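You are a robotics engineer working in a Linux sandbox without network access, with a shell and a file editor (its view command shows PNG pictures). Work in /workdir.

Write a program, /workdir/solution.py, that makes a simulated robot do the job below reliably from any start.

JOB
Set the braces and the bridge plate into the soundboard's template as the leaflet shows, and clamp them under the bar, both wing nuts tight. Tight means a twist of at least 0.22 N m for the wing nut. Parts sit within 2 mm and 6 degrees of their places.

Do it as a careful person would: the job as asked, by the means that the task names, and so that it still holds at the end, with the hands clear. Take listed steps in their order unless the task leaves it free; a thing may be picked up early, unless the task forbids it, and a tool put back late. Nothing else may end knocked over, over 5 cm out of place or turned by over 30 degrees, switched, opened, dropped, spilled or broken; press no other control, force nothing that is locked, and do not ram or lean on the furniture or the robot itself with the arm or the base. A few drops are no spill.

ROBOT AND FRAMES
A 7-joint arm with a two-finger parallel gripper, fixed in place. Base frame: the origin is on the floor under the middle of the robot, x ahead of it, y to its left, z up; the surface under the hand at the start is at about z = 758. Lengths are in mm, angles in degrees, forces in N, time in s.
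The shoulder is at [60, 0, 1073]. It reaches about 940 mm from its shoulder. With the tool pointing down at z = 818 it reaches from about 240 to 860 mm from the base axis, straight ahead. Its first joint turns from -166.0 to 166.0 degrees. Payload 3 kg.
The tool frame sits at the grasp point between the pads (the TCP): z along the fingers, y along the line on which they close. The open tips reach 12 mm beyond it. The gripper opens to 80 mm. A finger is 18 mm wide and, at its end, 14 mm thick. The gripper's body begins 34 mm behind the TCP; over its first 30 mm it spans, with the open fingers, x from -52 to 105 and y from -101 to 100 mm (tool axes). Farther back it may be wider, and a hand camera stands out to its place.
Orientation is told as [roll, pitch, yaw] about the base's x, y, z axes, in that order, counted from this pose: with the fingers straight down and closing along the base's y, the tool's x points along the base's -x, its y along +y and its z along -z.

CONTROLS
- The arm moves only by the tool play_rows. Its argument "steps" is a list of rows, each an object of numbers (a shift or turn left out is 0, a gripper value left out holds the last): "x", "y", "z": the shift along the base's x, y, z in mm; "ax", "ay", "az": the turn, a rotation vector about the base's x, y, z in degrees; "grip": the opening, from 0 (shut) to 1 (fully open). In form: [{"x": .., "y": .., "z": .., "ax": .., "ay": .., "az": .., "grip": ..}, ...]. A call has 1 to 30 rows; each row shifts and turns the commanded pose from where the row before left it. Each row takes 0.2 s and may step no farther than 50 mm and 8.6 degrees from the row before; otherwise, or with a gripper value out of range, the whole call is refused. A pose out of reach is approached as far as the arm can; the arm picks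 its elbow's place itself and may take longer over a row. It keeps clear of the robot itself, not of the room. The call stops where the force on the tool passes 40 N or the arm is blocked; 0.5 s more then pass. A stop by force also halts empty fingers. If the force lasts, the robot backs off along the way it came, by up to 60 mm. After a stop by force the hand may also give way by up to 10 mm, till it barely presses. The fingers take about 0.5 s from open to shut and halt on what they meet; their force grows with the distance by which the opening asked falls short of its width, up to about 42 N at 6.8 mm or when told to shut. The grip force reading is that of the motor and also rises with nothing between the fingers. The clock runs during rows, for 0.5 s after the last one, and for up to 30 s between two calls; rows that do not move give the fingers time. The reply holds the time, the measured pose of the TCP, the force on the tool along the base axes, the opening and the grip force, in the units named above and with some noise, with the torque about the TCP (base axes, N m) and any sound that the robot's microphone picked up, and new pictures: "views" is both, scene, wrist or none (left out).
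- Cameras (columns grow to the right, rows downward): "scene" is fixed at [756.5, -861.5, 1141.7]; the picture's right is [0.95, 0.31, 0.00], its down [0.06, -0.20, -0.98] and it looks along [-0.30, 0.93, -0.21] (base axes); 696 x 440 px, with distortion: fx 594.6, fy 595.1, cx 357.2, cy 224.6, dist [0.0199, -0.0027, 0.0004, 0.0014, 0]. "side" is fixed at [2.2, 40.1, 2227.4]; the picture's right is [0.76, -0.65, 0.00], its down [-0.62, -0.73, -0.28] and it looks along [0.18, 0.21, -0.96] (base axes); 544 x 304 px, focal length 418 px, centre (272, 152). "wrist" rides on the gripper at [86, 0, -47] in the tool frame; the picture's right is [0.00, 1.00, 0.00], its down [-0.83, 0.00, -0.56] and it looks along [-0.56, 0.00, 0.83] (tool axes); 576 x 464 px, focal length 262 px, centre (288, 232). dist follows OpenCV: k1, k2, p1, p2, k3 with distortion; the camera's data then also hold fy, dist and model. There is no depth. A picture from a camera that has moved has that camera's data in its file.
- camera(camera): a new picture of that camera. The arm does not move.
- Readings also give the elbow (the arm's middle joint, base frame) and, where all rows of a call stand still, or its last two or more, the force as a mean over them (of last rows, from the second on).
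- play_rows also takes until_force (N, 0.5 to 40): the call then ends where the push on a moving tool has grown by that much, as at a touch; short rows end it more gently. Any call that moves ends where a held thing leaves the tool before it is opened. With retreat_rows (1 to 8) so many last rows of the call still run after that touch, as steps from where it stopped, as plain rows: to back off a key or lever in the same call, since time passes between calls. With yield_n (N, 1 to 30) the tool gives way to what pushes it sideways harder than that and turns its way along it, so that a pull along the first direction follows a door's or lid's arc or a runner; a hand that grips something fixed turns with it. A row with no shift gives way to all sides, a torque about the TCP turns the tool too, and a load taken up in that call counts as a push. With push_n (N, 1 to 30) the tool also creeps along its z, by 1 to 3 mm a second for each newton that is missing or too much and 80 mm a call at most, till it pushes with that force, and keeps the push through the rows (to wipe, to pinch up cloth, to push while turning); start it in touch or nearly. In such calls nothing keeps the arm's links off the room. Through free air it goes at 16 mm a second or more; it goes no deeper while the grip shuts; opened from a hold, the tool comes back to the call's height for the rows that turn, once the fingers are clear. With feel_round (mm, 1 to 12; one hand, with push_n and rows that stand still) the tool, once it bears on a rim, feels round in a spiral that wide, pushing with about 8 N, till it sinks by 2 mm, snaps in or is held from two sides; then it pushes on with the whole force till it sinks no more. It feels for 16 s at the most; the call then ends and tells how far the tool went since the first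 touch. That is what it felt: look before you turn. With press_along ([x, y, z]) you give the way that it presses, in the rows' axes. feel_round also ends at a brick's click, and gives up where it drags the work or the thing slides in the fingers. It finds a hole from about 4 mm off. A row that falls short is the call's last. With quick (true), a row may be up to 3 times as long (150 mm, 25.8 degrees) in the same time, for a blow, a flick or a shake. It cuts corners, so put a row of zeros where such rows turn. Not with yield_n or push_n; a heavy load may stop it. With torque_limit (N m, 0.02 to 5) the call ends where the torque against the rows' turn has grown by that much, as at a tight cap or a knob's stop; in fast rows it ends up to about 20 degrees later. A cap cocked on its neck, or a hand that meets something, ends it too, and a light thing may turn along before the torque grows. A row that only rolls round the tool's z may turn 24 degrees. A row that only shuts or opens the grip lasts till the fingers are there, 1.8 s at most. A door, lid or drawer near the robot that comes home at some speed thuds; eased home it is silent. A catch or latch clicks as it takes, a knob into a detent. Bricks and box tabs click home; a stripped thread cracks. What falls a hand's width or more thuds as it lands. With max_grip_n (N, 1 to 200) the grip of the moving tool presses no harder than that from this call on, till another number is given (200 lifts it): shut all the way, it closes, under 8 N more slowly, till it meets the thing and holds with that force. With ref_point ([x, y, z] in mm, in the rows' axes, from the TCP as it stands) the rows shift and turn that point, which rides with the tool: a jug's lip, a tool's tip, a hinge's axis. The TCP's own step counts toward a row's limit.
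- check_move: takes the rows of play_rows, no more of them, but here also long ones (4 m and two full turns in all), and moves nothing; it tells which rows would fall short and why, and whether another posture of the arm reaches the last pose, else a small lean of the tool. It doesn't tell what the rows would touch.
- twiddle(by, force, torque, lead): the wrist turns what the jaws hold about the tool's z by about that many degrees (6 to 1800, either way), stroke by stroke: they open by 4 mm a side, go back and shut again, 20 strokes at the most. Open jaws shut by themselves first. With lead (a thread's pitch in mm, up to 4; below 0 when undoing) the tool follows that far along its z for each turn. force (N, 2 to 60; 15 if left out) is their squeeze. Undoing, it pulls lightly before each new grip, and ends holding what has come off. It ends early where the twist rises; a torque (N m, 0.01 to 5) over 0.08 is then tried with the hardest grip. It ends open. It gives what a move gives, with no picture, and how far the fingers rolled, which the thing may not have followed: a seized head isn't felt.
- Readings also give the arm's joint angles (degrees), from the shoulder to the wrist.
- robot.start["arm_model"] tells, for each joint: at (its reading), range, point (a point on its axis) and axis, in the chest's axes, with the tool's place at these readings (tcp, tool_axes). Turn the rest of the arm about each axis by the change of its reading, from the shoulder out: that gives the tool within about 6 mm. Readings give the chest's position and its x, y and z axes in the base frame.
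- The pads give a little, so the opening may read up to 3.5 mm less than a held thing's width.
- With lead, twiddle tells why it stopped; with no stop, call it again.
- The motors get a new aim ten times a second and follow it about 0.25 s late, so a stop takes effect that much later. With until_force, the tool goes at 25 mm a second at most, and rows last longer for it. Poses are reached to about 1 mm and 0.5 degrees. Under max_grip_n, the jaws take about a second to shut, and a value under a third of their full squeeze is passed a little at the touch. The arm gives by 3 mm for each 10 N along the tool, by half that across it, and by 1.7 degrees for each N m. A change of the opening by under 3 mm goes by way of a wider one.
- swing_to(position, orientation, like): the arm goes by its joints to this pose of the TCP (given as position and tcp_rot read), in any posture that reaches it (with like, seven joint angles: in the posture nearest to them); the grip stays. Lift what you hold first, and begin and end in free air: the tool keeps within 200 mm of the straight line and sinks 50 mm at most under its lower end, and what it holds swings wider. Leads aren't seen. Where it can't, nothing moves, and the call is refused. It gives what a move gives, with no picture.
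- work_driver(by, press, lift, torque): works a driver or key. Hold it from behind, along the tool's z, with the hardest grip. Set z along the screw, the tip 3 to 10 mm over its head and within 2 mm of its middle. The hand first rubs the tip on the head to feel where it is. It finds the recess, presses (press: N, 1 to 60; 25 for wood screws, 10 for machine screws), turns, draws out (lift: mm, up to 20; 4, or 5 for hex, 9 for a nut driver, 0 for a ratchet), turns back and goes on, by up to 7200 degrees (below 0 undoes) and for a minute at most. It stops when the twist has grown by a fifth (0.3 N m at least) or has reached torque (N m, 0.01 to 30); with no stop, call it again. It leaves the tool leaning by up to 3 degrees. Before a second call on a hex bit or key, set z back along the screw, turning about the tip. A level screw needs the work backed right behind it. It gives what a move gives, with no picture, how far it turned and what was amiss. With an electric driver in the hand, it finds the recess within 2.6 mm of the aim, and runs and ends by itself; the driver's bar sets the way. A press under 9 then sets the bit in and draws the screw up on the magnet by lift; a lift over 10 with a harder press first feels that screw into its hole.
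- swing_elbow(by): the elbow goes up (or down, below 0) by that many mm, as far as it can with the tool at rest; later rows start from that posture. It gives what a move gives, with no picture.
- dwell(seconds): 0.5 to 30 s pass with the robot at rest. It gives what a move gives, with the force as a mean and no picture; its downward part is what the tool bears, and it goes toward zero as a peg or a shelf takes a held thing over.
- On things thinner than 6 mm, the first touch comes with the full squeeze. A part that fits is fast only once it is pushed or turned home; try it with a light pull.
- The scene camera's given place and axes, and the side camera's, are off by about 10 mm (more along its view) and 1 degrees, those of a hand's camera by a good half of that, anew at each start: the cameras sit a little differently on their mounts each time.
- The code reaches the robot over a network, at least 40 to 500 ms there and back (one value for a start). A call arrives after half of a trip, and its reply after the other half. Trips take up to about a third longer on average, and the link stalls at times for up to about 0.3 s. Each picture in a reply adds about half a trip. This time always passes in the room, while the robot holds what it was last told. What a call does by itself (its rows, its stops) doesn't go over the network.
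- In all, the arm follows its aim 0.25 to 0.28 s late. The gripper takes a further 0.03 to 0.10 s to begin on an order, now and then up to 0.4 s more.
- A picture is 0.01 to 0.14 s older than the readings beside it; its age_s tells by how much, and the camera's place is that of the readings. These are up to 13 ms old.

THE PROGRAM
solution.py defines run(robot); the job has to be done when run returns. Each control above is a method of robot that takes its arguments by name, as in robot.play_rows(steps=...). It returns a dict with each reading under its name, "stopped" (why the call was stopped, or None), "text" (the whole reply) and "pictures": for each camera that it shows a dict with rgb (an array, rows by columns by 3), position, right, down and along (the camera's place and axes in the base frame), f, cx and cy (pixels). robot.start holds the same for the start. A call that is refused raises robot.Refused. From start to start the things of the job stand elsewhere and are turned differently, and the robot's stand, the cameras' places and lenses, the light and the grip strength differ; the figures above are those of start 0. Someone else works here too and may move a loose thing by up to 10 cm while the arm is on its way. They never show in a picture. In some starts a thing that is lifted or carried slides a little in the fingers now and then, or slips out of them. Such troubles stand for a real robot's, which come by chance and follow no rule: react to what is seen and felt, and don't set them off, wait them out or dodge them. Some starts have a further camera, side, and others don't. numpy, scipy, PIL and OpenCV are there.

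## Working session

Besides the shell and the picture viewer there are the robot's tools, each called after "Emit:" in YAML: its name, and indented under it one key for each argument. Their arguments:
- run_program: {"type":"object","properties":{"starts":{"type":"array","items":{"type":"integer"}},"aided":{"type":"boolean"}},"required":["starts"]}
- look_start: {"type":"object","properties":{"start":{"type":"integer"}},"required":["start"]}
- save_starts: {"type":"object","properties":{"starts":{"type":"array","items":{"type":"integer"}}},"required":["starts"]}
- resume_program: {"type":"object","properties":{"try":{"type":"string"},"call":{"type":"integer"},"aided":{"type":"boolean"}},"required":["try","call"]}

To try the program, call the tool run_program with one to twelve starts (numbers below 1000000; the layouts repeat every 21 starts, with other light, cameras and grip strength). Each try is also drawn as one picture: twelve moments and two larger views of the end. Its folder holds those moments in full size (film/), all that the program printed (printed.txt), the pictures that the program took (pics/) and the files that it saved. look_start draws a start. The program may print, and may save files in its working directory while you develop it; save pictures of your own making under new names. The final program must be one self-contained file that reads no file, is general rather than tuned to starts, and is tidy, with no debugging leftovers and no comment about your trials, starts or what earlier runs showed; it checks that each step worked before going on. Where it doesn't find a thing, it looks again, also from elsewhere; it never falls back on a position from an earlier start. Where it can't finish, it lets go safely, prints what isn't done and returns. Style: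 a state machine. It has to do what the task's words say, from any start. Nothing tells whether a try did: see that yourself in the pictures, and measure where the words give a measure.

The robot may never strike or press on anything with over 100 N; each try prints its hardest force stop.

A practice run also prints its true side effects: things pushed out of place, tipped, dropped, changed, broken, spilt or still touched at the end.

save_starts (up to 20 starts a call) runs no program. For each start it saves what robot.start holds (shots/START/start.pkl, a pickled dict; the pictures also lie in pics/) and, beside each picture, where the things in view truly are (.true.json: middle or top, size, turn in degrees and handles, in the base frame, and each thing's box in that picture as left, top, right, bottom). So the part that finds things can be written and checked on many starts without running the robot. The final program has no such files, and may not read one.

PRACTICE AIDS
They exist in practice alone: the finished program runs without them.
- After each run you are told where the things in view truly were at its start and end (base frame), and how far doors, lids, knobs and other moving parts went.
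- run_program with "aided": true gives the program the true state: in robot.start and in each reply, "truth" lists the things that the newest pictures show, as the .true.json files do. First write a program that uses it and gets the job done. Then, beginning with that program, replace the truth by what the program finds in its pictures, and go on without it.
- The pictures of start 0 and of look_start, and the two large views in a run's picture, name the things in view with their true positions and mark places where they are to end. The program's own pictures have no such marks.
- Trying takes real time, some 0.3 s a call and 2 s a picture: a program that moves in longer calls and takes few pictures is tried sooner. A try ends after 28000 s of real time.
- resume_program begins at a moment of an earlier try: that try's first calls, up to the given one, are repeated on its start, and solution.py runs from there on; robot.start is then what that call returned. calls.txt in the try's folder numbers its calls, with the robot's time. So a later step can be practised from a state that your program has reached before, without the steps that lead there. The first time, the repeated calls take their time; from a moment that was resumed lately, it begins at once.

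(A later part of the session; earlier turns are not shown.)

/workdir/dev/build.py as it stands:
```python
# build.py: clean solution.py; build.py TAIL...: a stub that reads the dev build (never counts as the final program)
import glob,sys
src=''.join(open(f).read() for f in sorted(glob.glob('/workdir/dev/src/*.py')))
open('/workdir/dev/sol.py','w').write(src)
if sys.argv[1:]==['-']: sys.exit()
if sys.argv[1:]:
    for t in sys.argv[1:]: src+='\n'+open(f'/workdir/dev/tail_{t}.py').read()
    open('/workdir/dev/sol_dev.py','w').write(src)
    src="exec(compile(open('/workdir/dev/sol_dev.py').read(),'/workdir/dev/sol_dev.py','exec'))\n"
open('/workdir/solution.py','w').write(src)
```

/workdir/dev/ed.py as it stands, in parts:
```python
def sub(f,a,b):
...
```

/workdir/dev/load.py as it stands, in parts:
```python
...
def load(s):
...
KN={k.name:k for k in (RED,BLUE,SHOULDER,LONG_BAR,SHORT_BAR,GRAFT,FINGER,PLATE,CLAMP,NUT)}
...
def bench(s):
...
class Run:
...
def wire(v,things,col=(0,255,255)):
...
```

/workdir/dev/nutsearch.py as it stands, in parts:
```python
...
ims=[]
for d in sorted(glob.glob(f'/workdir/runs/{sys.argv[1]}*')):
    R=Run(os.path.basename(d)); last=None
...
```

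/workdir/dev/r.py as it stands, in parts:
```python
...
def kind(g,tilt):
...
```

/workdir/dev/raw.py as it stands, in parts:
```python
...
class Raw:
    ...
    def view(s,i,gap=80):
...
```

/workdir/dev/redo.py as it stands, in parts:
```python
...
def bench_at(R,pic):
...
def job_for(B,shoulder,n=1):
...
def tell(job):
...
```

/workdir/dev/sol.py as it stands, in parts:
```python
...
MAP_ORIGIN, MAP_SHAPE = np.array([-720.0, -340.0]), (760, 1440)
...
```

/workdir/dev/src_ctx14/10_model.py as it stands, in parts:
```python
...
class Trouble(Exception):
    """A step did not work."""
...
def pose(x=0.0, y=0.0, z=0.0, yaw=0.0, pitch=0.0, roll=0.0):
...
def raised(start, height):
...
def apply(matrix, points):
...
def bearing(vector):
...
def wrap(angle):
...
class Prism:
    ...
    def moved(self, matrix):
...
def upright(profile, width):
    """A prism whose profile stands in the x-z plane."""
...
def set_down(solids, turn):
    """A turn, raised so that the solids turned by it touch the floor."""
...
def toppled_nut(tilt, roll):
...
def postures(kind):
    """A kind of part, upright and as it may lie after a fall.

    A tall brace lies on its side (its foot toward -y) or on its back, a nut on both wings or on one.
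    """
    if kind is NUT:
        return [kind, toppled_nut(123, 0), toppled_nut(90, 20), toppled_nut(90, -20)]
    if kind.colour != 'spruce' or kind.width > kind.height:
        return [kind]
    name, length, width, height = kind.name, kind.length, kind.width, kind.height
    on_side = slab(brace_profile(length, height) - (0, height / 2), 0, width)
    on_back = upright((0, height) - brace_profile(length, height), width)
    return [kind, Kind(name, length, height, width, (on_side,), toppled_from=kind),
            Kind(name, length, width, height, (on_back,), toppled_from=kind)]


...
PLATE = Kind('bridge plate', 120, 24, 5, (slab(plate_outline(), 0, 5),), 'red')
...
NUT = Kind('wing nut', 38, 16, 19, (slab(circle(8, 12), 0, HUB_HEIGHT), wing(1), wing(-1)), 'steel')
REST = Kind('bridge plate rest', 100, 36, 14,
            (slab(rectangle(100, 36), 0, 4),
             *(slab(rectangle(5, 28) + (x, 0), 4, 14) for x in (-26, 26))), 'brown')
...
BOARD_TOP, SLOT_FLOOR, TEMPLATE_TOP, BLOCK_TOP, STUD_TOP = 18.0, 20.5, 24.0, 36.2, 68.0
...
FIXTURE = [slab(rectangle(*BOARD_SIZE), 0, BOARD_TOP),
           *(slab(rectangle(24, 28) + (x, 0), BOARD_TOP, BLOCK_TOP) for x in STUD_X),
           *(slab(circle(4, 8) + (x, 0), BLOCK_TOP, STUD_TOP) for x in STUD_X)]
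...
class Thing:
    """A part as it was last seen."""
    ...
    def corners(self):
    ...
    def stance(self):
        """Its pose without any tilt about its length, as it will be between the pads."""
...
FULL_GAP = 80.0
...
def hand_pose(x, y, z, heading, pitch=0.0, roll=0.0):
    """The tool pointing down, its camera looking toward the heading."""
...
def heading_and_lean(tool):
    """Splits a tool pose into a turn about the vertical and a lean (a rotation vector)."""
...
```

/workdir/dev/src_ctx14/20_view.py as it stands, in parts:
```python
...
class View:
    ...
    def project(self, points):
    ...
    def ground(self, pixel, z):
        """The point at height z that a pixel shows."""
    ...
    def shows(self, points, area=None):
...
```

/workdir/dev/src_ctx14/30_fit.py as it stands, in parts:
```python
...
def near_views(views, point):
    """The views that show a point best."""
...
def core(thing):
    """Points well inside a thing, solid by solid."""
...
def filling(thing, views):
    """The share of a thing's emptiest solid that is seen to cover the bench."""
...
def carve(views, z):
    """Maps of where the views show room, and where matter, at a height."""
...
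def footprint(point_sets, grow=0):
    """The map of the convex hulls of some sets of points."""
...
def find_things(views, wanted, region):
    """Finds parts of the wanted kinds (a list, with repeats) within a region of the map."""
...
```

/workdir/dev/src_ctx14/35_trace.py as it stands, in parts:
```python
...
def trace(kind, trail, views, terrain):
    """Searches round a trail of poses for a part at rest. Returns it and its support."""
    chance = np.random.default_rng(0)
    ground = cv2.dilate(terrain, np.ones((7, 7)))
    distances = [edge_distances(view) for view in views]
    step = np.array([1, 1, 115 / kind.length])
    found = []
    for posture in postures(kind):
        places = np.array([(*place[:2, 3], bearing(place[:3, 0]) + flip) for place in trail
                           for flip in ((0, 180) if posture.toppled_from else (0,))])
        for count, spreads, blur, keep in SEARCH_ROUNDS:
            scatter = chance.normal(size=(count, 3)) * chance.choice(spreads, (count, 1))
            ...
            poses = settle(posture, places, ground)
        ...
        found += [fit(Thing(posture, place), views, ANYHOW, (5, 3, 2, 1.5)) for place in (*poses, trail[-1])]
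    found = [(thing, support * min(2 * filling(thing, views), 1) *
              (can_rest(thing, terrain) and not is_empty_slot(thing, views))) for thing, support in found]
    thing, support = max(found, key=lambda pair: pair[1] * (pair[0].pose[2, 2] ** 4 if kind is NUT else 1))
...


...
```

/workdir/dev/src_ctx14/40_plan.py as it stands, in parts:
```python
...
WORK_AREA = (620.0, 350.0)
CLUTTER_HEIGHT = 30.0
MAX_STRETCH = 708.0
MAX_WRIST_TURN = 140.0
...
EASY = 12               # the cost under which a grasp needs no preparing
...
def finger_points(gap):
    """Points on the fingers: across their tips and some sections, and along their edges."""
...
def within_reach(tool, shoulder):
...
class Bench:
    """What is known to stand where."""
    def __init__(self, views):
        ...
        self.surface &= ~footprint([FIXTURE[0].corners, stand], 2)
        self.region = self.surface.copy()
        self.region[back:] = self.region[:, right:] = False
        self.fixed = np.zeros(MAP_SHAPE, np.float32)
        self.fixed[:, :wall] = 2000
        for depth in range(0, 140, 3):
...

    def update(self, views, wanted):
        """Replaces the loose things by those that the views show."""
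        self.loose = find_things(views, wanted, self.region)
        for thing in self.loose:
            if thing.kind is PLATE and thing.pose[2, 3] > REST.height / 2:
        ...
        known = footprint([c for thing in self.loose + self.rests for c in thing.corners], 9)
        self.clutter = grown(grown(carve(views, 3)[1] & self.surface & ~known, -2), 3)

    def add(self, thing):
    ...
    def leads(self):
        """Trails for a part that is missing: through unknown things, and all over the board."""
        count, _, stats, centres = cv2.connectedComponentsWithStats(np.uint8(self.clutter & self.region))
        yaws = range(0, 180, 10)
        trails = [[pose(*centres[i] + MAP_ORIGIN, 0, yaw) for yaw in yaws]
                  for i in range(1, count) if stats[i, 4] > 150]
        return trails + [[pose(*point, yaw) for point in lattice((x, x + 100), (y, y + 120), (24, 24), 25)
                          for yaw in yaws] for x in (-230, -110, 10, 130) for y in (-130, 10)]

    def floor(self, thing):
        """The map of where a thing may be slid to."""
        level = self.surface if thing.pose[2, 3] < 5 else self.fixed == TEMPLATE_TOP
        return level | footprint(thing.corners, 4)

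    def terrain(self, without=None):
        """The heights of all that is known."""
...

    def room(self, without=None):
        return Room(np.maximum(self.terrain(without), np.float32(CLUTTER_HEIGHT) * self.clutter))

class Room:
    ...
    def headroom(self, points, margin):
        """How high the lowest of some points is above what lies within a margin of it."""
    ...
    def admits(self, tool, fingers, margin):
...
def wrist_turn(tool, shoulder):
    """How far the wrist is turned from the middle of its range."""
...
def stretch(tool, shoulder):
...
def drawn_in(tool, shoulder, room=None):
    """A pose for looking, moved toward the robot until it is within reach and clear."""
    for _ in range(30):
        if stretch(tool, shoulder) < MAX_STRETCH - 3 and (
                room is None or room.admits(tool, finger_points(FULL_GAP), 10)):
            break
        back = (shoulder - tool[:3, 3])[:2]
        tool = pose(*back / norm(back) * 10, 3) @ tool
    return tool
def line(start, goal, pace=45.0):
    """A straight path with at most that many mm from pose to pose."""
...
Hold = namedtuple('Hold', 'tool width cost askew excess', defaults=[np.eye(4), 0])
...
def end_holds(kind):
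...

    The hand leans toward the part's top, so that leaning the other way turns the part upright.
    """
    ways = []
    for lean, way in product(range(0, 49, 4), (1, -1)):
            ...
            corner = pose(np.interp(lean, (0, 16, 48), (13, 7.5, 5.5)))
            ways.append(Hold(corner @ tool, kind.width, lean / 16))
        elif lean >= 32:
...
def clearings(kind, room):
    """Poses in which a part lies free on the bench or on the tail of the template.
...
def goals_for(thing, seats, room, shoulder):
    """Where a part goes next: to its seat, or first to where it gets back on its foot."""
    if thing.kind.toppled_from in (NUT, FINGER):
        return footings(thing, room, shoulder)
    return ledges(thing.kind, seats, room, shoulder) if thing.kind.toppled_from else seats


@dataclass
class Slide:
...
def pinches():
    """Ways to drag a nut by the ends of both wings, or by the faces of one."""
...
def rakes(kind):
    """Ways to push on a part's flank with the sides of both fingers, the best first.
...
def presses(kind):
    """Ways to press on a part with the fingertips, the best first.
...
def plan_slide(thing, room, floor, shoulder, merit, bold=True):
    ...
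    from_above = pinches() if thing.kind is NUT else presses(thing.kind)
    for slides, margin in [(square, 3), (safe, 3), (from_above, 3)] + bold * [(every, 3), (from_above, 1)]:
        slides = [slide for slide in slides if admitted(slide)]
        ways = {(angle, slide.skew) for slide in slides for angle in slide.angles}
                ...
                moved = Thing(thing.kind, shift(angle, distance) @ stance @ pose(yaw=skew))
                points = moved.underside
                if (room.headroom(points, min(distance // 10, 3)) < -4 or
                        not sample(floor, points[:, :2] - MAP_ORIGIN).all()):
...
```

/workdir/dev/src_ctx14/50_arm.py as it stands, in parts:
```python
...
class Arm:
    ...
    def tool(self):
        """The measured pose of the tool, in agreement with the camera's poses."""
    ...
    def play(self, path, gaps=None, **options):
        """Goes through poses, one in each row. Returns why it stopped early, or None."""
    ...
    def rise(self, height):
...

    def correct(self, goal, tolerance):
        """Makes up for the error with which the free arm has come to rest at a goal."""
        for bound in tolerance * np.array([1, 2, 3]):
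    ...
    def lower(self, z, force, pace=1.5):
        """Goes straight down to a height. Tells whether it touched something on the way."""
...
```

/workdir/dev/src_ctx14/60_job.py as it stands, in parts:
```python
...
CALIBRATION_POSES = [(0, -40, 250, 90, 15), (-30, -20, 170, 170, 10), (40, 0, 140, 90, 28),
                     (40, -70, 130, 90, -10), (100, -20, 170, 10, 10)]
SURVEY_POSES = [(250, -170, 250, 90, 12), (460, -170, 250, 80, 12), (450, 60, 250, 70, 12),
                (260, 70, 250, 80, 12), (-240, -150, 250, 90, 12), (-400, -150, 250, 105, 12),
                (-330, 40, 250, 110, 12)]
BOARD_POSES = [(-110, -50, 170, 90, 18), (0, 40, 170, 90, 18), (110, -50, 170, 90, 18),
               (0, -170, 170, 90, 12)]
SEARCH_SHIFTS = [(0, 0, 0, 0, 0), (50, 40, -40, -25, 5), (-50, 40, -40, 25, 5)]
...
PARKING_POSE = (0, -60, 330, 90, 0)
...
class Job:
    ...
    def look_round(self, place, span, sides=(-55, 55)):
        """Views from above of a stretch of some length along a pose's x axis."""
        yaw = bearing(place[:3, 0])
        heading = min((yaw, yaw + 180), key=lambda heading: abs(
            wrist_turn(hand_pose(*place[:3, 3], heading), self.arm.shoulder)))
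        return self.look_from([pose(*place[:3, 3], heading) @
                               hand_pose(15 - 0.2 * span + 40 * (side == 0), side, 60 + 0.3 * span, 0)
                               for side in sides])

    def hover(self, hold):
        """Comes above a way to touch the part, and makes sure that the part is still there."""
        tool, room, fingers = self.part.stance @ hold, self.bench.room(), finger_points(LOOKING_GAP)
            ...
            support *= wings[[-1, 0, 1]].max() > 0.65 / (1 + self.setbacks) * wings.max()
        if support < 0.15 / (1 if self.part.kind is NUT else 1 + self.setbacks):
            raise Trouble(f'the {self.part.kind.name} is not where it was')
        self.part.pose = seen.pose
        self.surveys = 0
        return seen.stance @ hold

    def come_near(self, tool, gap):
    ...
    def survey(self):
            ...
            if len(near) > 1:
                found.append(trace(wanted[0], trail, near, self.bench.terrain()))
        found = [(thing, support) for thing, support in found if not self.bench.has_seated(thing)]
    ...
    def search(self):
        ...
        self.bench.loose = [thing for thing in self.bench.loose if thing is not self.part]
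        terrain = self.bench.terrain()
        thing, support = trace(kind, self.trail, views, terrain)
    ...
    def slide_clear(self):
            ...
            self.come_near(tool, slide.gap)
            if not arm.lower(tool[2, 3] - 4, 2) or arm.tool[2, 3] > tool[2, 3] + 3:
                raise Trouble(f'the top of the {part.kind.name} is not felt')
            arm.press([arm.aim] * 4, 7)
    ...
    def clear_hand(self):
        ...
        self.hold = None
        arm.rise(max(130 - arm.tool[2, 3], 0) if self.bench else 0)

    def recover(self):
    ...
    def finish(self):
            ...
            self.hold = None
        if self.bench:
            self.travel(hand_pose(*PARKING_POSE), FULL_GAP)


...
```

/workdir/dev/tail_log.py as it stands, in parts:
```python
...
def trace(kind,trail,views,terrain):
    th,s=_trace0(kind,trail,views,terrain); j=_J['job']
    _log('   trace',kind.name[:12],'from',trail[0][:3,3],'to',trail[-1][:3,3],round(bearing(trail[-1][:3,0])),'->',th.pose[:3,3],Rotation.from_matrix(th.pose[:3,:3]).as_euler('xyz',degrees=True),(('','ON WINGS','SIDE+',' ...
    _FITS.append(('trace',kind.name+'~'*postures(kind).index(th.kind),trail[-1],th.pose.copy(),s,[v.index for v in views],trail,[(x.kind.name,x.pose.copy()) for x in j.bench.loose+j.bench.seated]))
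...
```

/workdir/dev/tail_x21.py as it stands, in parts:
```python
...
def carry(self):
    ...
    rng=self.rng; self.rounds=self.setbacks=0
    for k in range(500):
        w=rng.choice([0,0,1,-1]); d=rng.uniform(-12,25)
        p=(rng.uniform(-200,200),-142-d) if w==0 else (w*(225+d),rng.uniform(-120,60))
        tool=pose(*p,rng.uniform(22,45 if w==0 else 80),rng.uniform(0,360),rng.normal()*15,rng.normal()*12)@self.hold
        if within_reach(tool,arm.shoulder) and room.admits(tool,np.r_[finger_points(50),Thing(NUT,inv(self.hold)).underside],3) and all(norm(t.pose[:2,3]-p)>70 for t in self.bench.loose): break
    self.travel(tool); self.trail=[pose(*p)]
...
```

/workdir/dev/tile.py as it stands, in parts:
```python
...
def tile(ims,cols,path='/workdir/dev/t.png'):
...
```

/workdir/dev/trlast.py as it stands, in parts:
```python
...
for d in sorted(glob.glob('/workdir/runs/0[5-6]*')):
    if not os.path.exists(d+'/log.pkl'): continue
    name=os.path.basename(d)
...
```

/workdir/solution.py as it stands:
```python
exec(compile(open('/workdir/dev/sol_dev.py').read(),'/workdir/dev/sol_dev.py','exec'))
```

```bash
cd /workdir; python3 - <<'EOF'
import sys; sys.path.insert(0,'dev')
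from ed import *
# postures
sub('10_model.py','''    A tall brace lies on its side (its foot toward -y) or on its back, a nut on both wings or on one.
''','''    A tall brace lies on its side (its foot toward -y) or on its back. A nut lies on both wings or on
    one, or stands on their tips.
''')
sub('10_model.py',"toppled_nut(90, 20), toppled_nut(90, -20)]","toppled_nut(90, 20), toppled_nut(90, -20), toppled_nut(180, 0)]")
sub('40_plan.py','''    """Where a part goes next: to its seat, or first to where it gets back on its foot."""
''','''    """Where a part goes next: to its seat, or first to where it gets back on its foot.

    A nut that is upside down takes two moves, the first of which lays it on its wings.
    """
    if thing.kind.tilt == 180:
        return [place @ set_down(thing.kind.solids, pose(pitch=-35)) for place in clearings(thing.kind, room)]
''')
sub('40_plan.py','''    The hand leans toward the part's top, so that leaning the other way turns the part upright.
''','''    The hand leans toward the part's top, so that leaning the other way turns the part upright.
    A nut that has one wing in the air is not held well by a hand that leans far.
''')
sub('40_plan.py',"ways.append(Hold(corner @ tool, kind.width, lean / 16))","ways.append(Hold(corner @ tool, kind.width, lean / 16 + EASY * (kind.tilt == 90 and lean > 16)))")
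# looking poses
sub('40_plan.py',"MAX_STRETCH = 708.0","MIN_STRETCH, MAX_STRETCH = 230.0, 708.0")
sub('40_plan.py','''    """A pose for looking, moved toward the robot until it is within reach and clear."""
    for _ in range(30):
        if stretch(tool, shoulder) < MAX_STRETCH - 3 and (
                room is None or room.admits(tool, finger_points(FULL_GAP), 10)):
            break
        back = (shoulder - tool[:3, 3])[:2]
''','''    """A pose for looking, moved toward the robot or away from it until it is within reach and clear."""
    for _ in range(30):
        reach = stretch(tool, shoulder)
        if MIN_STRETCH < reach < MAX_STRETCH - 3 and (
                room is None or room.admits(tool, finger_points(FULL_GAP), 10)):
            break
        back = (shoulder - tool[:3, 3])[:2] * (1 if reach > MIN_STRETCH else -1)
''')
# ground
sub('40_plan.py','''        self.region = self.surface.copy()
''','''        self.leaflet = footprint([stand], -3)
        self.region = self.surface.copy()
''')
sub('40_plan.py','''        """The map of where a thing may be slid to."""
        level = self.surface if thing.pose[2, 3] < 5 else self.fixed == TEMPLATE_TOP
''','''        """The map of where a thing may be slid to. Only a nut may go over a ledge."""
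        level = self.surface if thing.pose[2, 3] < 5 else self.fixed == TEMPLATE_TOP
        if thing.kind.colour == 'steel':
            level = self.surface | footprint([FIXTURE[0].corners], 2)
''')
sub('40_plan.py','''    def room(self, without=None):
''','''    def ground(self):
        """The heights at which a part can have come to rest. The leaflet is too steep for that."""
        return np.where(self.leaflet, WALL_HEIGHT, self.terrain())

    def room(self, without=None):
''')
sub('40_plan.py',"self.fixed[:, :wall] = 2000","self.fixed[:, :wall] = WALL_HEIGHT")
sub('40_plan.py',"CLUTTER_HEIGHT = 30.0","CLUTTER_HEIGHT, WALL_HEIGHT = 30.0, 2000.0")
sub('60_job.py',"near, self.bench.terrain()))","near, self.bench.ground()))")
sub('60_job.py',"terrain = self.bench.terrain()","terrain = self.bench.ground()")
# heading of close looks
sub('60_job.py','''        """Views from above of a stretch of some length along a pose's x axis."""
        yaw = bearing(place[:3, 0])
        heading = min((yaw, yaw + 180), key=lambda heading: abs(
            wrist_turn(hand_pose(*place[:3, 3], heading), self.arm.shoulder)))
''','''        """Views from above of a stretch of some length along a pose's x axis.

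        For a nut the camera faces the middle of the board, so that neither board nor bar hides it.
        """
        heading = bearing(place[:3, 3] - self.arm.shoulder) + 45
        if self.steps[0][0] is NUT:
            heading += np.clip(wrap(bearing(-place[:3, 3]) - heading), -120, 120)
        else:
            heading += wrap(2 * (bearing(place[:3, 0]) - heading)) / 2
''')
# hover
sub('60_job.py','''        if support < 0.15 / (1 if self.part.kind is NUT else 1 + self.setbacks):
            raise Trouble(f'the {self.part.kind.name} is not where it was')
        self.part.pose = seen.pose
        self.surveys = 0
        return seen.stance @ hold
''','''        line_of_sight = np.linspace(self.part.corners[0].mean(0), view.eye, 50)
        if support >= 0.15 / (1 if self.part.kind is NUT else 1 + self.setbacks):
            self.part.pose = seen.pose
            self.surveys = 0
        elif room.headroom(line_of_sight, 3) > 0:
            raise Trouble(f'the {self.part.kind.name} is not where it was')
        return self.part.stance @ hold
''')
sub('60_job.py','''"""Comes above a way to touch the part, and makes sure that the part is still there."""''','''"""Comes above a way to touch the part, and makes sure that it is still there unless it is hidden."""''')
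# filling
sub('35_trace.py','''    found = [(thing, support * min(2 * filling(thing, views), 1) *
''','''    found = [(thing, support * (kind is NUT or min(2 * filling(thing, views), 1)) *
''')
# backing away from the robot's own body
sub('50_arm.py','''    def correct(self, goal, tolerance):
''','''    def rise_to(self, z):
        """Goes up to a height, and away from the robot where its own body is in the way."""
        for away in (0, 60, 60):
            shift = pose(*apply(pose(yaw=bearing(self.aim[:3, 3] - self.shoulder)), (away, 0, 0)))
            stopped = self.play(line(self.aim, raised(shift @ self.aim, max(z - self.aim[2, 3], 0)), 15))
            if "robot's body" not in (stopped or ''):
                break

    def correct(self, goal, tolerance):
''')
sub('60_job.py',"        arm.rise(max(130 - arm.tool[2, 3], 0) if self.bench else 0)\n","        if self.bench:\n            arm.rise_to(130)\n")
EOF
python3 dev/build.py -; python3 dev/unused.py; cd dev; cat > r2.py <<'EOF'
from redo import *
def case(run):
    B=Bench.__new__(Bench); B.fixed,B.clutter,B.surface,B.region,(l,s),r,sh=pickle.load(open(f'case{run}.pkl','rb'))
    B.loose,B.seated=([Thing(KN[k],p) for k,p in L] for L in (l,s)); B.rests=[Thing(REST,p) for p in r]; return B,sh
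if __name__=='__main__':
  for run in ('350','355','356','346'):
    B,sh=case(run); t0=time.time(); print(run,tell(job_for(B,sh)),round(time.time()-t0))
  for n in range(21):
    sh=LAY[n]['shoulder']; print(n,sh.round(),[round(min(stretch(hand_pose(*np.add(p,s)),sh) for p in P)) for P in (CALIBRATION_POSES,SURVEY_POSES,BOARD_POSES,[PARKING_POSE]) for s in SEARCH_SHIFTS[:1]],end='; ')
EOF
python3 r2.py; grep -h "body" -A12 /workdir/runs/056_start252/joints.txt | head -8 | cut -c1-200; tail -4 /workdir/runs/067_start345/joints.txt | cut -c1-200
```

```text
unused ['__init__']
350 the hand has no room at the wing nut 1
355 the hand has no room at the wing nut 1
356 ('press', 0, array([ 0.,  0., 28.]), -88, array([-0.,  1.,  0.]), array([ -8., -13.])) 1
346 the hand has no room at the wing nut 1
0 [ 163. -482.  333.] [309, 311, 309, 418]; 1 [  12. -533.  333.] [342, 407, 325, 436]; 2 [ 171. -564.  333.] [390, 384, 388, 489]; 3 [  62. -582.  333.] [390, 429, 378, 483]; 4 [ 113. -583.  333.] [396, 414, 388, 491]; 5 [ 121. -464.  333.] [281, 306, 277, 391]; 6 [  28. -532.  333.] [340, 400, 325, 436]; 7 [  12. -632.  333.] [440, 491, 423, 525]; 8 [ 112. -533.  333.] [347, 369, 340, 447]; 9 [ -38. -483.  332.] [298, 366, 278, 394]; 10 [  13. -533.  333.] [342, 407, 325, 436]; 11 [  70. -566.  333.] [374, 411, 363, 469]; 12 [  61. -532.  333.] [340, 385, 328, 438]; 13 [  65. -583.  333.] [391, 428, 379, 484]; 14 [ 114. -632.  333.] [445, 458, 436, 536]; 15 [ 161. -483.  333.] [309, 312, 309, 417]; 16 [  12. -533.  333.] [341, 407, 325, 436]; 17 [ 113. -583.  333.] [396, 413, 388, 491]; 18 [ 120. -516.  333.] [331, 352, 326, 434]; 19 [  12. -582.  333.] [391, 448, 374, 480]; 20 [ 162. -633.  332.] [454, 449, 449, 547]; 851.0 choose [-44.5, -98.6, 57.2, 135.4, 71.5, 119.0, -68.2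] [-118.3, 271.2, 1070.0] [294.9, 335.9, 1071.0] 66.0 row 17 (row 17: the arm would meet the robot's body; short by 27.0 mm and 6.0 degrees)
860.0 take [50.3, 4.6, -23.4, 168.9, 15.7, 6.9, -130.5] [150.4, 57.8, 1381.4] [356.5, 122.1, 804.1] 141.9
861.6 take [50.5, 4.7, -23.6, 168.9, 15.3, 6.8, -130.1] [150.4, 57.8, 1381.4] [356.5, 122.3, 803.8] 141.8
862.8 take [50.5, 4.7, -23.6, 168.9, 15.3, 6.8, -130.1] [150.4, 57.8, 1381.4] [356.5, 122.3, 803.8] 141.8
864.0 take [36.4, 14.7, -4.0, 164.3, 39.9, 1.6, -148.7] [192.3, 88.6, 1358.9] [357.6, 121.4, 768.1] 141.4
865.0 take [35.2, 15.2, -2.6, 164.2, 40.6, 1.1, -149.2] [196.2, 92.8, 1357.9] [356.8, 120.8, 765.9] 141.3
866.1 take [28.9, 18.7, 3.9, 162.9, 42.9, -1.9, -151.7] [212.9, 90.6, 1345.8] [356.5, 121.1, 752.7] 141.4
867.1 take [29.4, 18.4, 3.2, 162.9, 42.4, -1.5, -151.8] [210.9, 88.5, 1347.3] [357.2, 121.3, 753.9] 141.9
975.6 finish [0.5, -31.7, 87.4, 173.7, 77.7, 32.3, -81.3] [-104.4, 81.2, 1346.3] [182.5, 225.4, 823.2] 93.4 row 1 (row 1: the arm would meet the robot's body; short by 12.0 mm and 0.0 degrees)
979.2 finish [-26.1, -35.2, 118.0, 166.9, 99.0, 30.5, -96.9] [-100.3, 161.7, 1308.7] [180.9, 225.6, 767.0] 93.5
980.2 finish [-26.2, -35.1, 117.9, 166.9, 98.9, 30.5, -96.9] [-99.2, 157.5, 1309.8] [180.8, 225.7, 767.1] 93.5
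983.9 finish [-23.5, -39.3, 55.7, 139.1, 34.4, 69.5, -33.1] [-60.5, 128.4, 1346.1] [388.2, 270.9, 1069.4] 44.7
```

```bash
cd /workdir/dev; cat > r3.py <<'EOF'
from r2 import *
for run in ('350','346'):
    B,sh=case(run); t=B.loose[0]; room=B.room(t)
    for name,S in (('pinch',pinches()),('press',presses(NUT)),('rake',rakes(NUT))):
        R=np.array([(within_reach(t.stance@s.hold,sh),room.headroom(apply(t.stance@s.hold,finger_points(s.gap)),1)>.3,room.headroom(apply(t.stance@s.hold,BODY_POINTS),3)>2) for s in S])
        print(run,name,len(S),R.sum(0),'reach&fingers',(R[:,0]&R[:,1]).sum(),'fingers&body',(R[:,2]&R[:,1]).sum(),'all',R.all(1).sum())
        for s in [s for s,r in zip(S,R) if r.all()][:3]: print('    ',s.hold[:3,3].round(),heading_and_lean(s.hold),s.gap)
EOF
python3 r3.py
```

```text
350 pinch 210 [145   2  53] reach&fingers 0 fingers&body 2 all 0
350 press 180 [129  58  35] reach&fingers 41 fingers&body 19 all 16
     [ 0.  0. 31.] (150.0, array([0., 0., 0.])) 0
     [ 0.  4. 31.] (150.0, array([0., 0., 0.])) 0
     [ 0.  8. 31.] (119.99999999999999, array([0., 0., 0.])) 0
350 rake 300 [144 130  11] reach&fingers 65 fingers&body 11 all 7
     [-1. 23. 16.] (90.00000000000001, array([8.000000e+00, 7.966394e-16, 0.000000e+00])) 4.0
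     [ 5. 25. 15.] (78.00000000000001, array([0., 0., 0.])) 4.0
     [ 4. 25. 15.] (78.00000000000001, array([0., 0., 0.])) 4.0
346 pinch 210 [132   0 128] reach&fingers 0 fingers&body 0 all 0
346 press 180 [135 104 175] reach&fingers 79 fingers&body 100 all 75
     [ 0.  0. 31.] (59.99999999999999, array([0., 0., 0.])) 0
     [ 0.  0. 31.] (89.99999999999999, array([0., 0., 0.])) 0
     [ 0.  0. 31.] (119.99999999999999, array([0., 0., 0.])) 0
346 rake 300 [270 146 180] reach&fingers 133 fingers&body 106 all 95
     [ -0. -22.  15.] (89.99999999999999, array([0., 0., 0.])) 4.0
     [ -0. -22.  15.] (-90.00000000000003, array([0., 0., 0.])) 4.0
     [ -1. -22.  15.] (89.99999999999999, array([0., 0., 0.])) 4.0
```

```bash
cd /workdir; python3 - <<'EOF'
import sys; sys.path.insert(0,'dev')
from ed import *
sub('40_plan.py','''    for slides, margin in [(square, 3), (safe, 3), (from_above, 3)] + bold * [(every, 3), (from_above, 1)]:
''','''    resorts = [(every, 3), (from_above, 1)] + (thing.kind is NUT) * [(presses(NUT), 3), (presses(NUT), 1)]
    for slides, margin in [(square, 3), (safe, 3), (from_above, 3)] + bold * resorts:
''')
sub('60_job.py','''            if not arm.lower(tool[2, 3] - 4, 2) or arm.tool[2, 3] > tool[2, 3] + 3:
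''','''            depth = 11 if part.kind.colour == 'steel' else 4
            if not arm.lower(tool[2, 3] - depth, 2) or arm.tool[2, 3] > tool[2, 3] + 3:
''')
EOF
sed -i "s/('','ON WINGS','SIDE+','SIDE-')/('','ON WINGS','SIDE+','SIDE-','UPSIDE')/" dev/tail_log.py
python3 dev/build.py -; python3 dev/unused.py; cd dev; python3 r2.py | head -4
cat > r4.py <<'EOF'
# re-run logged close searches for nuts with the present code
from redo import *
import glob,os
for d in sorted(glob.glob(f'/workdir/runs/{sys.argv[1]}*')):
    if not os.path.exists(d+'/log.pkl'): continue
    R=Run(os.path.basename(d)); B=None; last=None
    for f in R.fits:
        if f[0]!='trace' or 'nut' not in f[1] or R.d['shots'][f[5][0]][2]!='search': continue
        if last is not None and norm(last-f[3][:3,3])<2: continue
        last=f[3][:3,3]
        if B is None: B,_=bench_at(R,R.benches[0][4]); B.loose=[]
        B.seated=[Thing(KN[k],p) for k,p in f[7]]
        t,s=trace(NUT,f[6],[R.view(i) for i in f[5]],B.ground())
        if t.kind is not KN[f[1]] or norm((t.pose-f[3])[:3,3])>2 or (s>.3)!=(f[4]>.3):
            print(d[-3:],f[5][0],f[1].count('~'),f[3][:3,3].round(),round(f[4],2),'->',postures(NUT).index(t.kind),t.pose[:3,3].round(),round(s,2),flush=True)
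EOF
(timeout 560 python3 r4.py 067_start34 > r4a.txt &) ; timeout 560 python3 r4.py 067_start35; sleep 5; cat r4a.txt
```

```text
unused ['__init__']
350 ('press', 0, array([ 0.,  0., 31.]), -138, array([0., 0., 0.]), array([-21., -14.])) 1
355 the hand has no room at the wing nut 1
356 ('press', 0, array([ 0.,  0., 28.]), -88, array([-0.,  1.,  0.]), array([ -8., -13.])) 1
346 ('press', 0, array([ 0.,  0., 31.]), 94, array([-0.,  0.,  0.]), array([-19., -17.])) 1
351 80 3 [ -72. -153.   -1.] 0.11 -> 0 [ -68. -155.    1.] 0.16
351 94 0 [-91. 144.  20.] 0.14 -> 0 [-72. 142.  18.] 0.19
351 116 0 [-130.  207.   48.] 0.23 -> 0 [-76. 140.  18.] 0.11
351 135 0 [-115.  211.   39.] 0.28 -> 0 [-107.  186.    8.] 0.15
351 154 0 [-115.  211.   47.] 0.29 -> 0 [-75. 139.  14.] 0.14
351 173 0 [-140.  200.   30.] 0.26 -> 0 [-110.  188.    6.] 0.16
351 192 0 [-101.  221.   65.] 0.16 -> 0 [-68. 144.  21.] 0.18
351 211 0 [ -68. -154.    3.] 0.2 -> 0 [ -68. -154.    3.] 0.38
354 70 0 [-108. -202.    0.] 0.19 -> 0 [-108. -202.    0.] 0.61
354 90 0 [-139. -172.   -2.] 0.12 -> 4 [-134. -172.    0.] 0.51
354 132 0 [-134. -173.   -1.] 0.06 -> 4 [-134. -172.    0.] 0.42
343 86 0 [119. 194.  14.] 0.34 -> 0 [114. 187.   4.] 0.24
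343 103 0 [123. 192.  22.] 0.22 -> 0 [129. 188.   8.] 0.31
343 131 2 [-179. -212.   -2.] 0.13 -> 0 [-177. -209.    2.] 0.14
343 186 2 [125. 218.  70.] 0.19 -> 2 [119. 186.   4.] 0.24
343 200 0 [121. 205.  46.] 0.29 -> 0 [117. 187.   9.] 0.08
343 214 0 [137. 194.  32.] 0.27 -> 0 [142. 183.  10.] 0.09
```

```bash
cd /workdir/dev; cat > r5.py <<'EOF'
from redo import *
ims=[]
for run in ('355','343'):
    R=Run('067_start'+run); B,_=bench_at(R,R.benches[0][4]); rest=B.rests[0]; last=-9
    c=[(i,R.view(i)) for i in range(len(R.d['shots']))]
    c=[(i,v) for i,v in c if v.shows(apply(rest.pose,[(-50,0,0),(50,0,0)])).all() and norm(v.eye-rest.pose[:3,3])<350]
    for i,v in [c[int(k)] for k in np.linspace(0,len(c)-1,12)]:
        p=v.project(rest.pose[:3,3]); Z=norm(v.eye-rest.pose[:3,3])/190; M=np.array([[Z,0,130-Z*p[0]],[0,Z,110-Z*p[1]]]); im=cv2.warpAffine(wire(v,[rest]),M,(260,220))
        cv2.putText(im,f'{run}:{i} {R.d["shots"][i][2]}',(3,14),0,.5,(255,255,255),1); ims.append(im)
tile(ims,6)
EOF
python3 r5.py; sed -n '/^put_aside.*pic 171/,$p' ../runs/067_start343/log.txt | grep -E "RESULT|LAID|loose" | cut -c1-150
```

```text
RESULT 2 4 setbacks 1 rounds 4
   loose [] cpu 44
   loose [] cpu 45
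   loose [] cpu 46
```

View /workdir/dev/t.png

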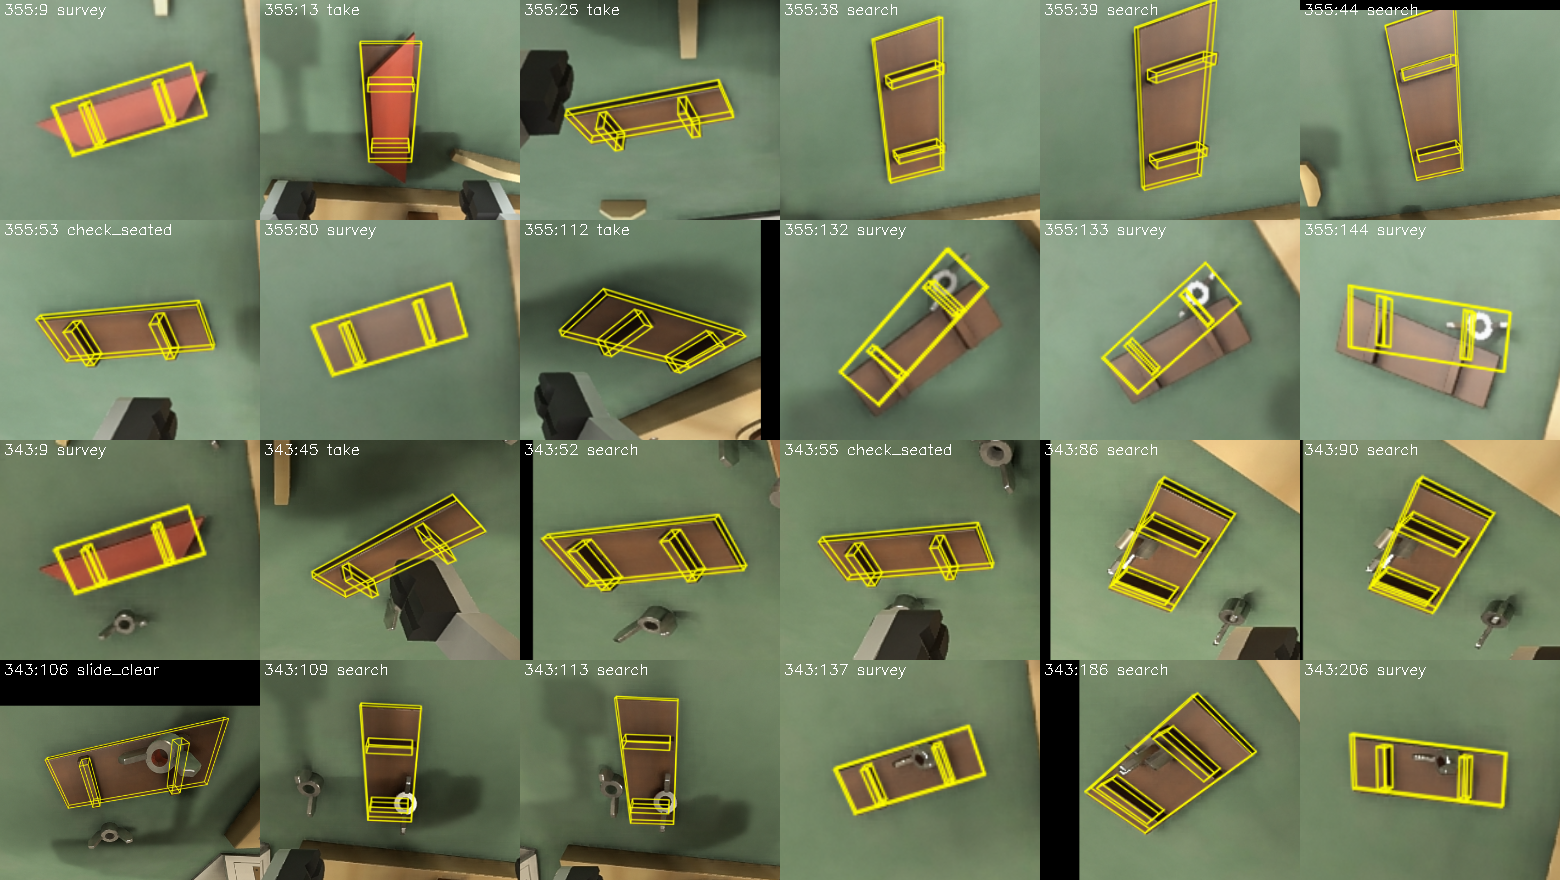

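```bash
cd /workdir; grep -n "def grown" -A8 dev/src/10_model.py; python3 - <<'EOF'
import sys; sys.path.insert(0,'dev')
from ed import *
sub('40_plan.py',"self.leaflet = footprint([stand], -3)","self.leaflet = footprint([stand])")
sub('40_plan.py','''        """Replaces the loose things by those that the views show."""
        self.loose = find_things(views, wanted, self.region)
''','''        """Replaces the loose things by those that the views show. A rest that has moved becomes clutter."""
        free, filled = carve(views, 3)
        self.loose = find_things(views, wanted, self.region)
        self.rests = [rest for rest in self.rests if free[footprint(rest.corners, -3)].mean() < 0.05]
''')
sub('40_plan.py',"carve(views, 3)[1] & self.surface","filled & self.surface")
sub('40_plan.py','''        """Trails for a part that is missing: through unknown things, and all over the board."""
''','''        """Trails for a part that is missing: through unknown things, the plate's rest and the board."""
''')
sub('40_plan.py','''        trails = [[pose(*centres[i] + MAP_ORIGIN, 0, yaw) for yaw in yaws]
                  for i in range(1, count) if stats[i, 4] > 150]
''','''        points = [centres[i] + MAP_ORIGIN for i in range(1, count) if stats[i, 4] > 150]
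        points += [rest.pose[:2, 3] for rest in self.rests]
        trails = [[pose(*point, 0, yaw) for yaw in yaws] for point in points]
''')
EOF
python3 dev/build.py -; python3 dev/unused.py; cd dev; cat > r6.py <<'EOF'
from redo import *
import glob,os
R=Run('067_start355'); B,v=bench_at(R,127); print(len(B.rests),tell(job_for(B,R.d['shoulder'])))
R=Run('067_start343')
for pic in (186,200,214):
    B,views=bench_at(R,pic); trail=[t for t in B.leads() if norm((t[0]-B.rests[0].pose)[:2,3])<1][0]
    t,s=trace(NUT,trail,near_views(views,trail[0][:3,3]),B.ground()); print(t.pose[:3,3].round(),Rotation.from_matrix(t.pose[:3,:3]).as_euler('xyz',degrees=True).round(),t.kind.tilt,s)
B.add(t); print(tell(job_for(B,R.d['shoulder'])))
for d in sorted(glob.glob('/workdir/runs/06*')):
    if not os.path.exists(d+'/log.pkl'): continue
    R=Run(os.path.basename(d)); out=[]
    rest=[Thing(REST,raised(p,-14)) for k,p in R.benches[0][1] if k==PLATE.name]
    for b in R.benches[1:3] if rest else ():
        out.append(round(float(carve([R.view(i) for i in range(b[4]-11,b[4])],3)[0][footprint(rest[0].corners,-3)].mean()),2))
    if out: print(d[-3:],out,end='; ')
EOF
python3 r6.py
```

```text
unused ['__init__']
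0 ('press', 0, array([ 0., -4., 31.]), 16, array([0., 0., 0.]), array([-11., -10.]))
[305.  64.   4.] [-9. -1. 71.] 123 0.36671910404097513
[303.  62.   7.] [-0.  5. 65.] 123 0.431117633816622
[304.  61.   8.] [-7.  4. 70.] 123 0.6413668209015033
the hand has no room at the wing nut
279 [0.01, 0.01]; 285 [0.0]; 291 [0.01]; 296 [0.0, 0.0]; 301 [0.0]; 312 [0.0]; 313 [0.0]; 343 [0.03, 0.06]; 345 [0.0, 0.0]; 346 [0.0, 0.0]; 350 [0.0, 0.0]; 351 [0.0, 0.0]; 354 [0.0, 0.0]; 355 [0.0, 0.33]; 356 [0.0, 0.0]; 
```

```bash
cd /workdir; sed -i 's/\.mean() < 0\.05\]/.mean() < 0.12]/' dev/src/40_plan.py; python3 dev/build.py -; cd dev; cat > r7.py <<'EOF'
from redo import *
R=Run('067_start343')
for pic in (186,200,214):
    B,views=bench_at(R,pic); trail=[t for t in B.leads() if norm((t[0]-B.rests[0].pose)[:2,3])<1][0]
    t,s=trace(NUT,trail,near_views(views,trail[0][:3,3]),B.ground())
    B.add(t); room=B.room(t); print((inv(B.rests[0].pose)@t.pose)[:3,3].round(),tell(job_for(B,R.d['shoulder'])),room.headroom(t.underside,1),sum(room.admits(t.stance@s.hold,finger_points(0),1) and within_reach(t.stance@s.hold,R.d['shoulder']) for s in presses(t.kind)),stretch(t.pose@hand_pose(0,0,25,0),R.d['shoulder']))
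EOF
python3 r7.py
```

```text
[-14.  -7.   4.] the hand has no room at the wing nut -13.161319286102675 126 669.1884085665174
[-15.  -9.   7.] the hand has no room at the wing nut -8.558942762692332 114 693.247625180914
[-14.  -9.   8.] the hand has no room at the wing nut -9.366083503845555 120 686.1753790359612
```

```bash
cd /workdir; python3 - <<'EOF'
import sys; sys.path.insert(0,'dev')
from ed import *
sub('40_plan.py',"points = moved.underside\n","points = core(moved)[0] if thing.kind.tilt else moved.underside\n")
EOF
python3 dev/build.py -; cd dev; python3 r7.py; grep -n "B.fixed" dry.py nutcov*.py | cut -c1-120; (python3 nutcov2.py 1 50 > n1.txt &); python3 nutcov2.py 2 50; sleep 8; cat n1.txt
```

```text
[-14.  -7.   4.] ('press', 0, array([ 0.,  0., 31.]), 71, array([ 1., -0.,  0.]), array([ -5., -14.])) -13.161319286102675 126 669.1884085665174
[-15.  -9.   7.] ('press', 0, array([ 0.,  0., 31.]), 65, array([-5.,  2.,  0.]), array([ -6., -14.])) -8.558942762692332 114 693.247625180914
[-14.  -9.   8.] ('rake', 4.0, array([ -8., -36.,  15.]), 148, array([-4.,  1.,  0.]), array([-21.,  13.])) -9.366083503845555 120 686.1753790359612
dry.py:9:    B=Bench.__new__(Bench); B.fixed,B.surface,B.region=D['fixed'],D['surface'],D['region']; B.clutter=D['clutte
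dry.py:11:    leaf=dist((B.fixed>0)&(B.fixed<1000)&~footprint([FIXTURE[0].corners],2))
nutcov.py:6:    B=Bench.__new__(Bench); B.fixed,B.surface,B.region,B.clutter=D['fixed'],D['surface'],D['region'],D['clut
nutcov2.py:6:    B=Bench.__new__(Bench); B.fixed,B.surface,B.region,B.clutter=D['fixed'],D['surface'],D['region'],D['clu
[((0, 'pinch', 'take'), 1), ((0, 'take'), 8), ((1, 'aside'), 4), ((1, 'press', 'aside'), 4), ((1, 'press', 'take'), 5), ((1, 'rake', 'aside'), 3), ((1, 'take'), 1), ((2, 'press', 'take'), 17), ((2, 'rake', 'take'), 3), ((2, 'take'), 4)]
```

```bash
cd /workdir; cat dev/n1.txt; python3 - <<'EOF'
s=open('dev/tail_x21.py').read()
s=s.replace("    for k in range(500):\n","    real=rng.random()<0.4\n    for k in range(500):\n")
s=s.replace("        if within_reach(tool","        if real: p=(rng.choice([-1,1])*rng.uniform(202,250),rng.normal()*5); tool=pose(*p,rng.uniform(76,86),rng.uniform(0,360),rng.normal()*4)@self.hold\n        if within_reach(tool")
open('dev/tail_x21.py','w').write(s)
EOF
python3 dev/build.py log x21
```

```text
(no output)
```

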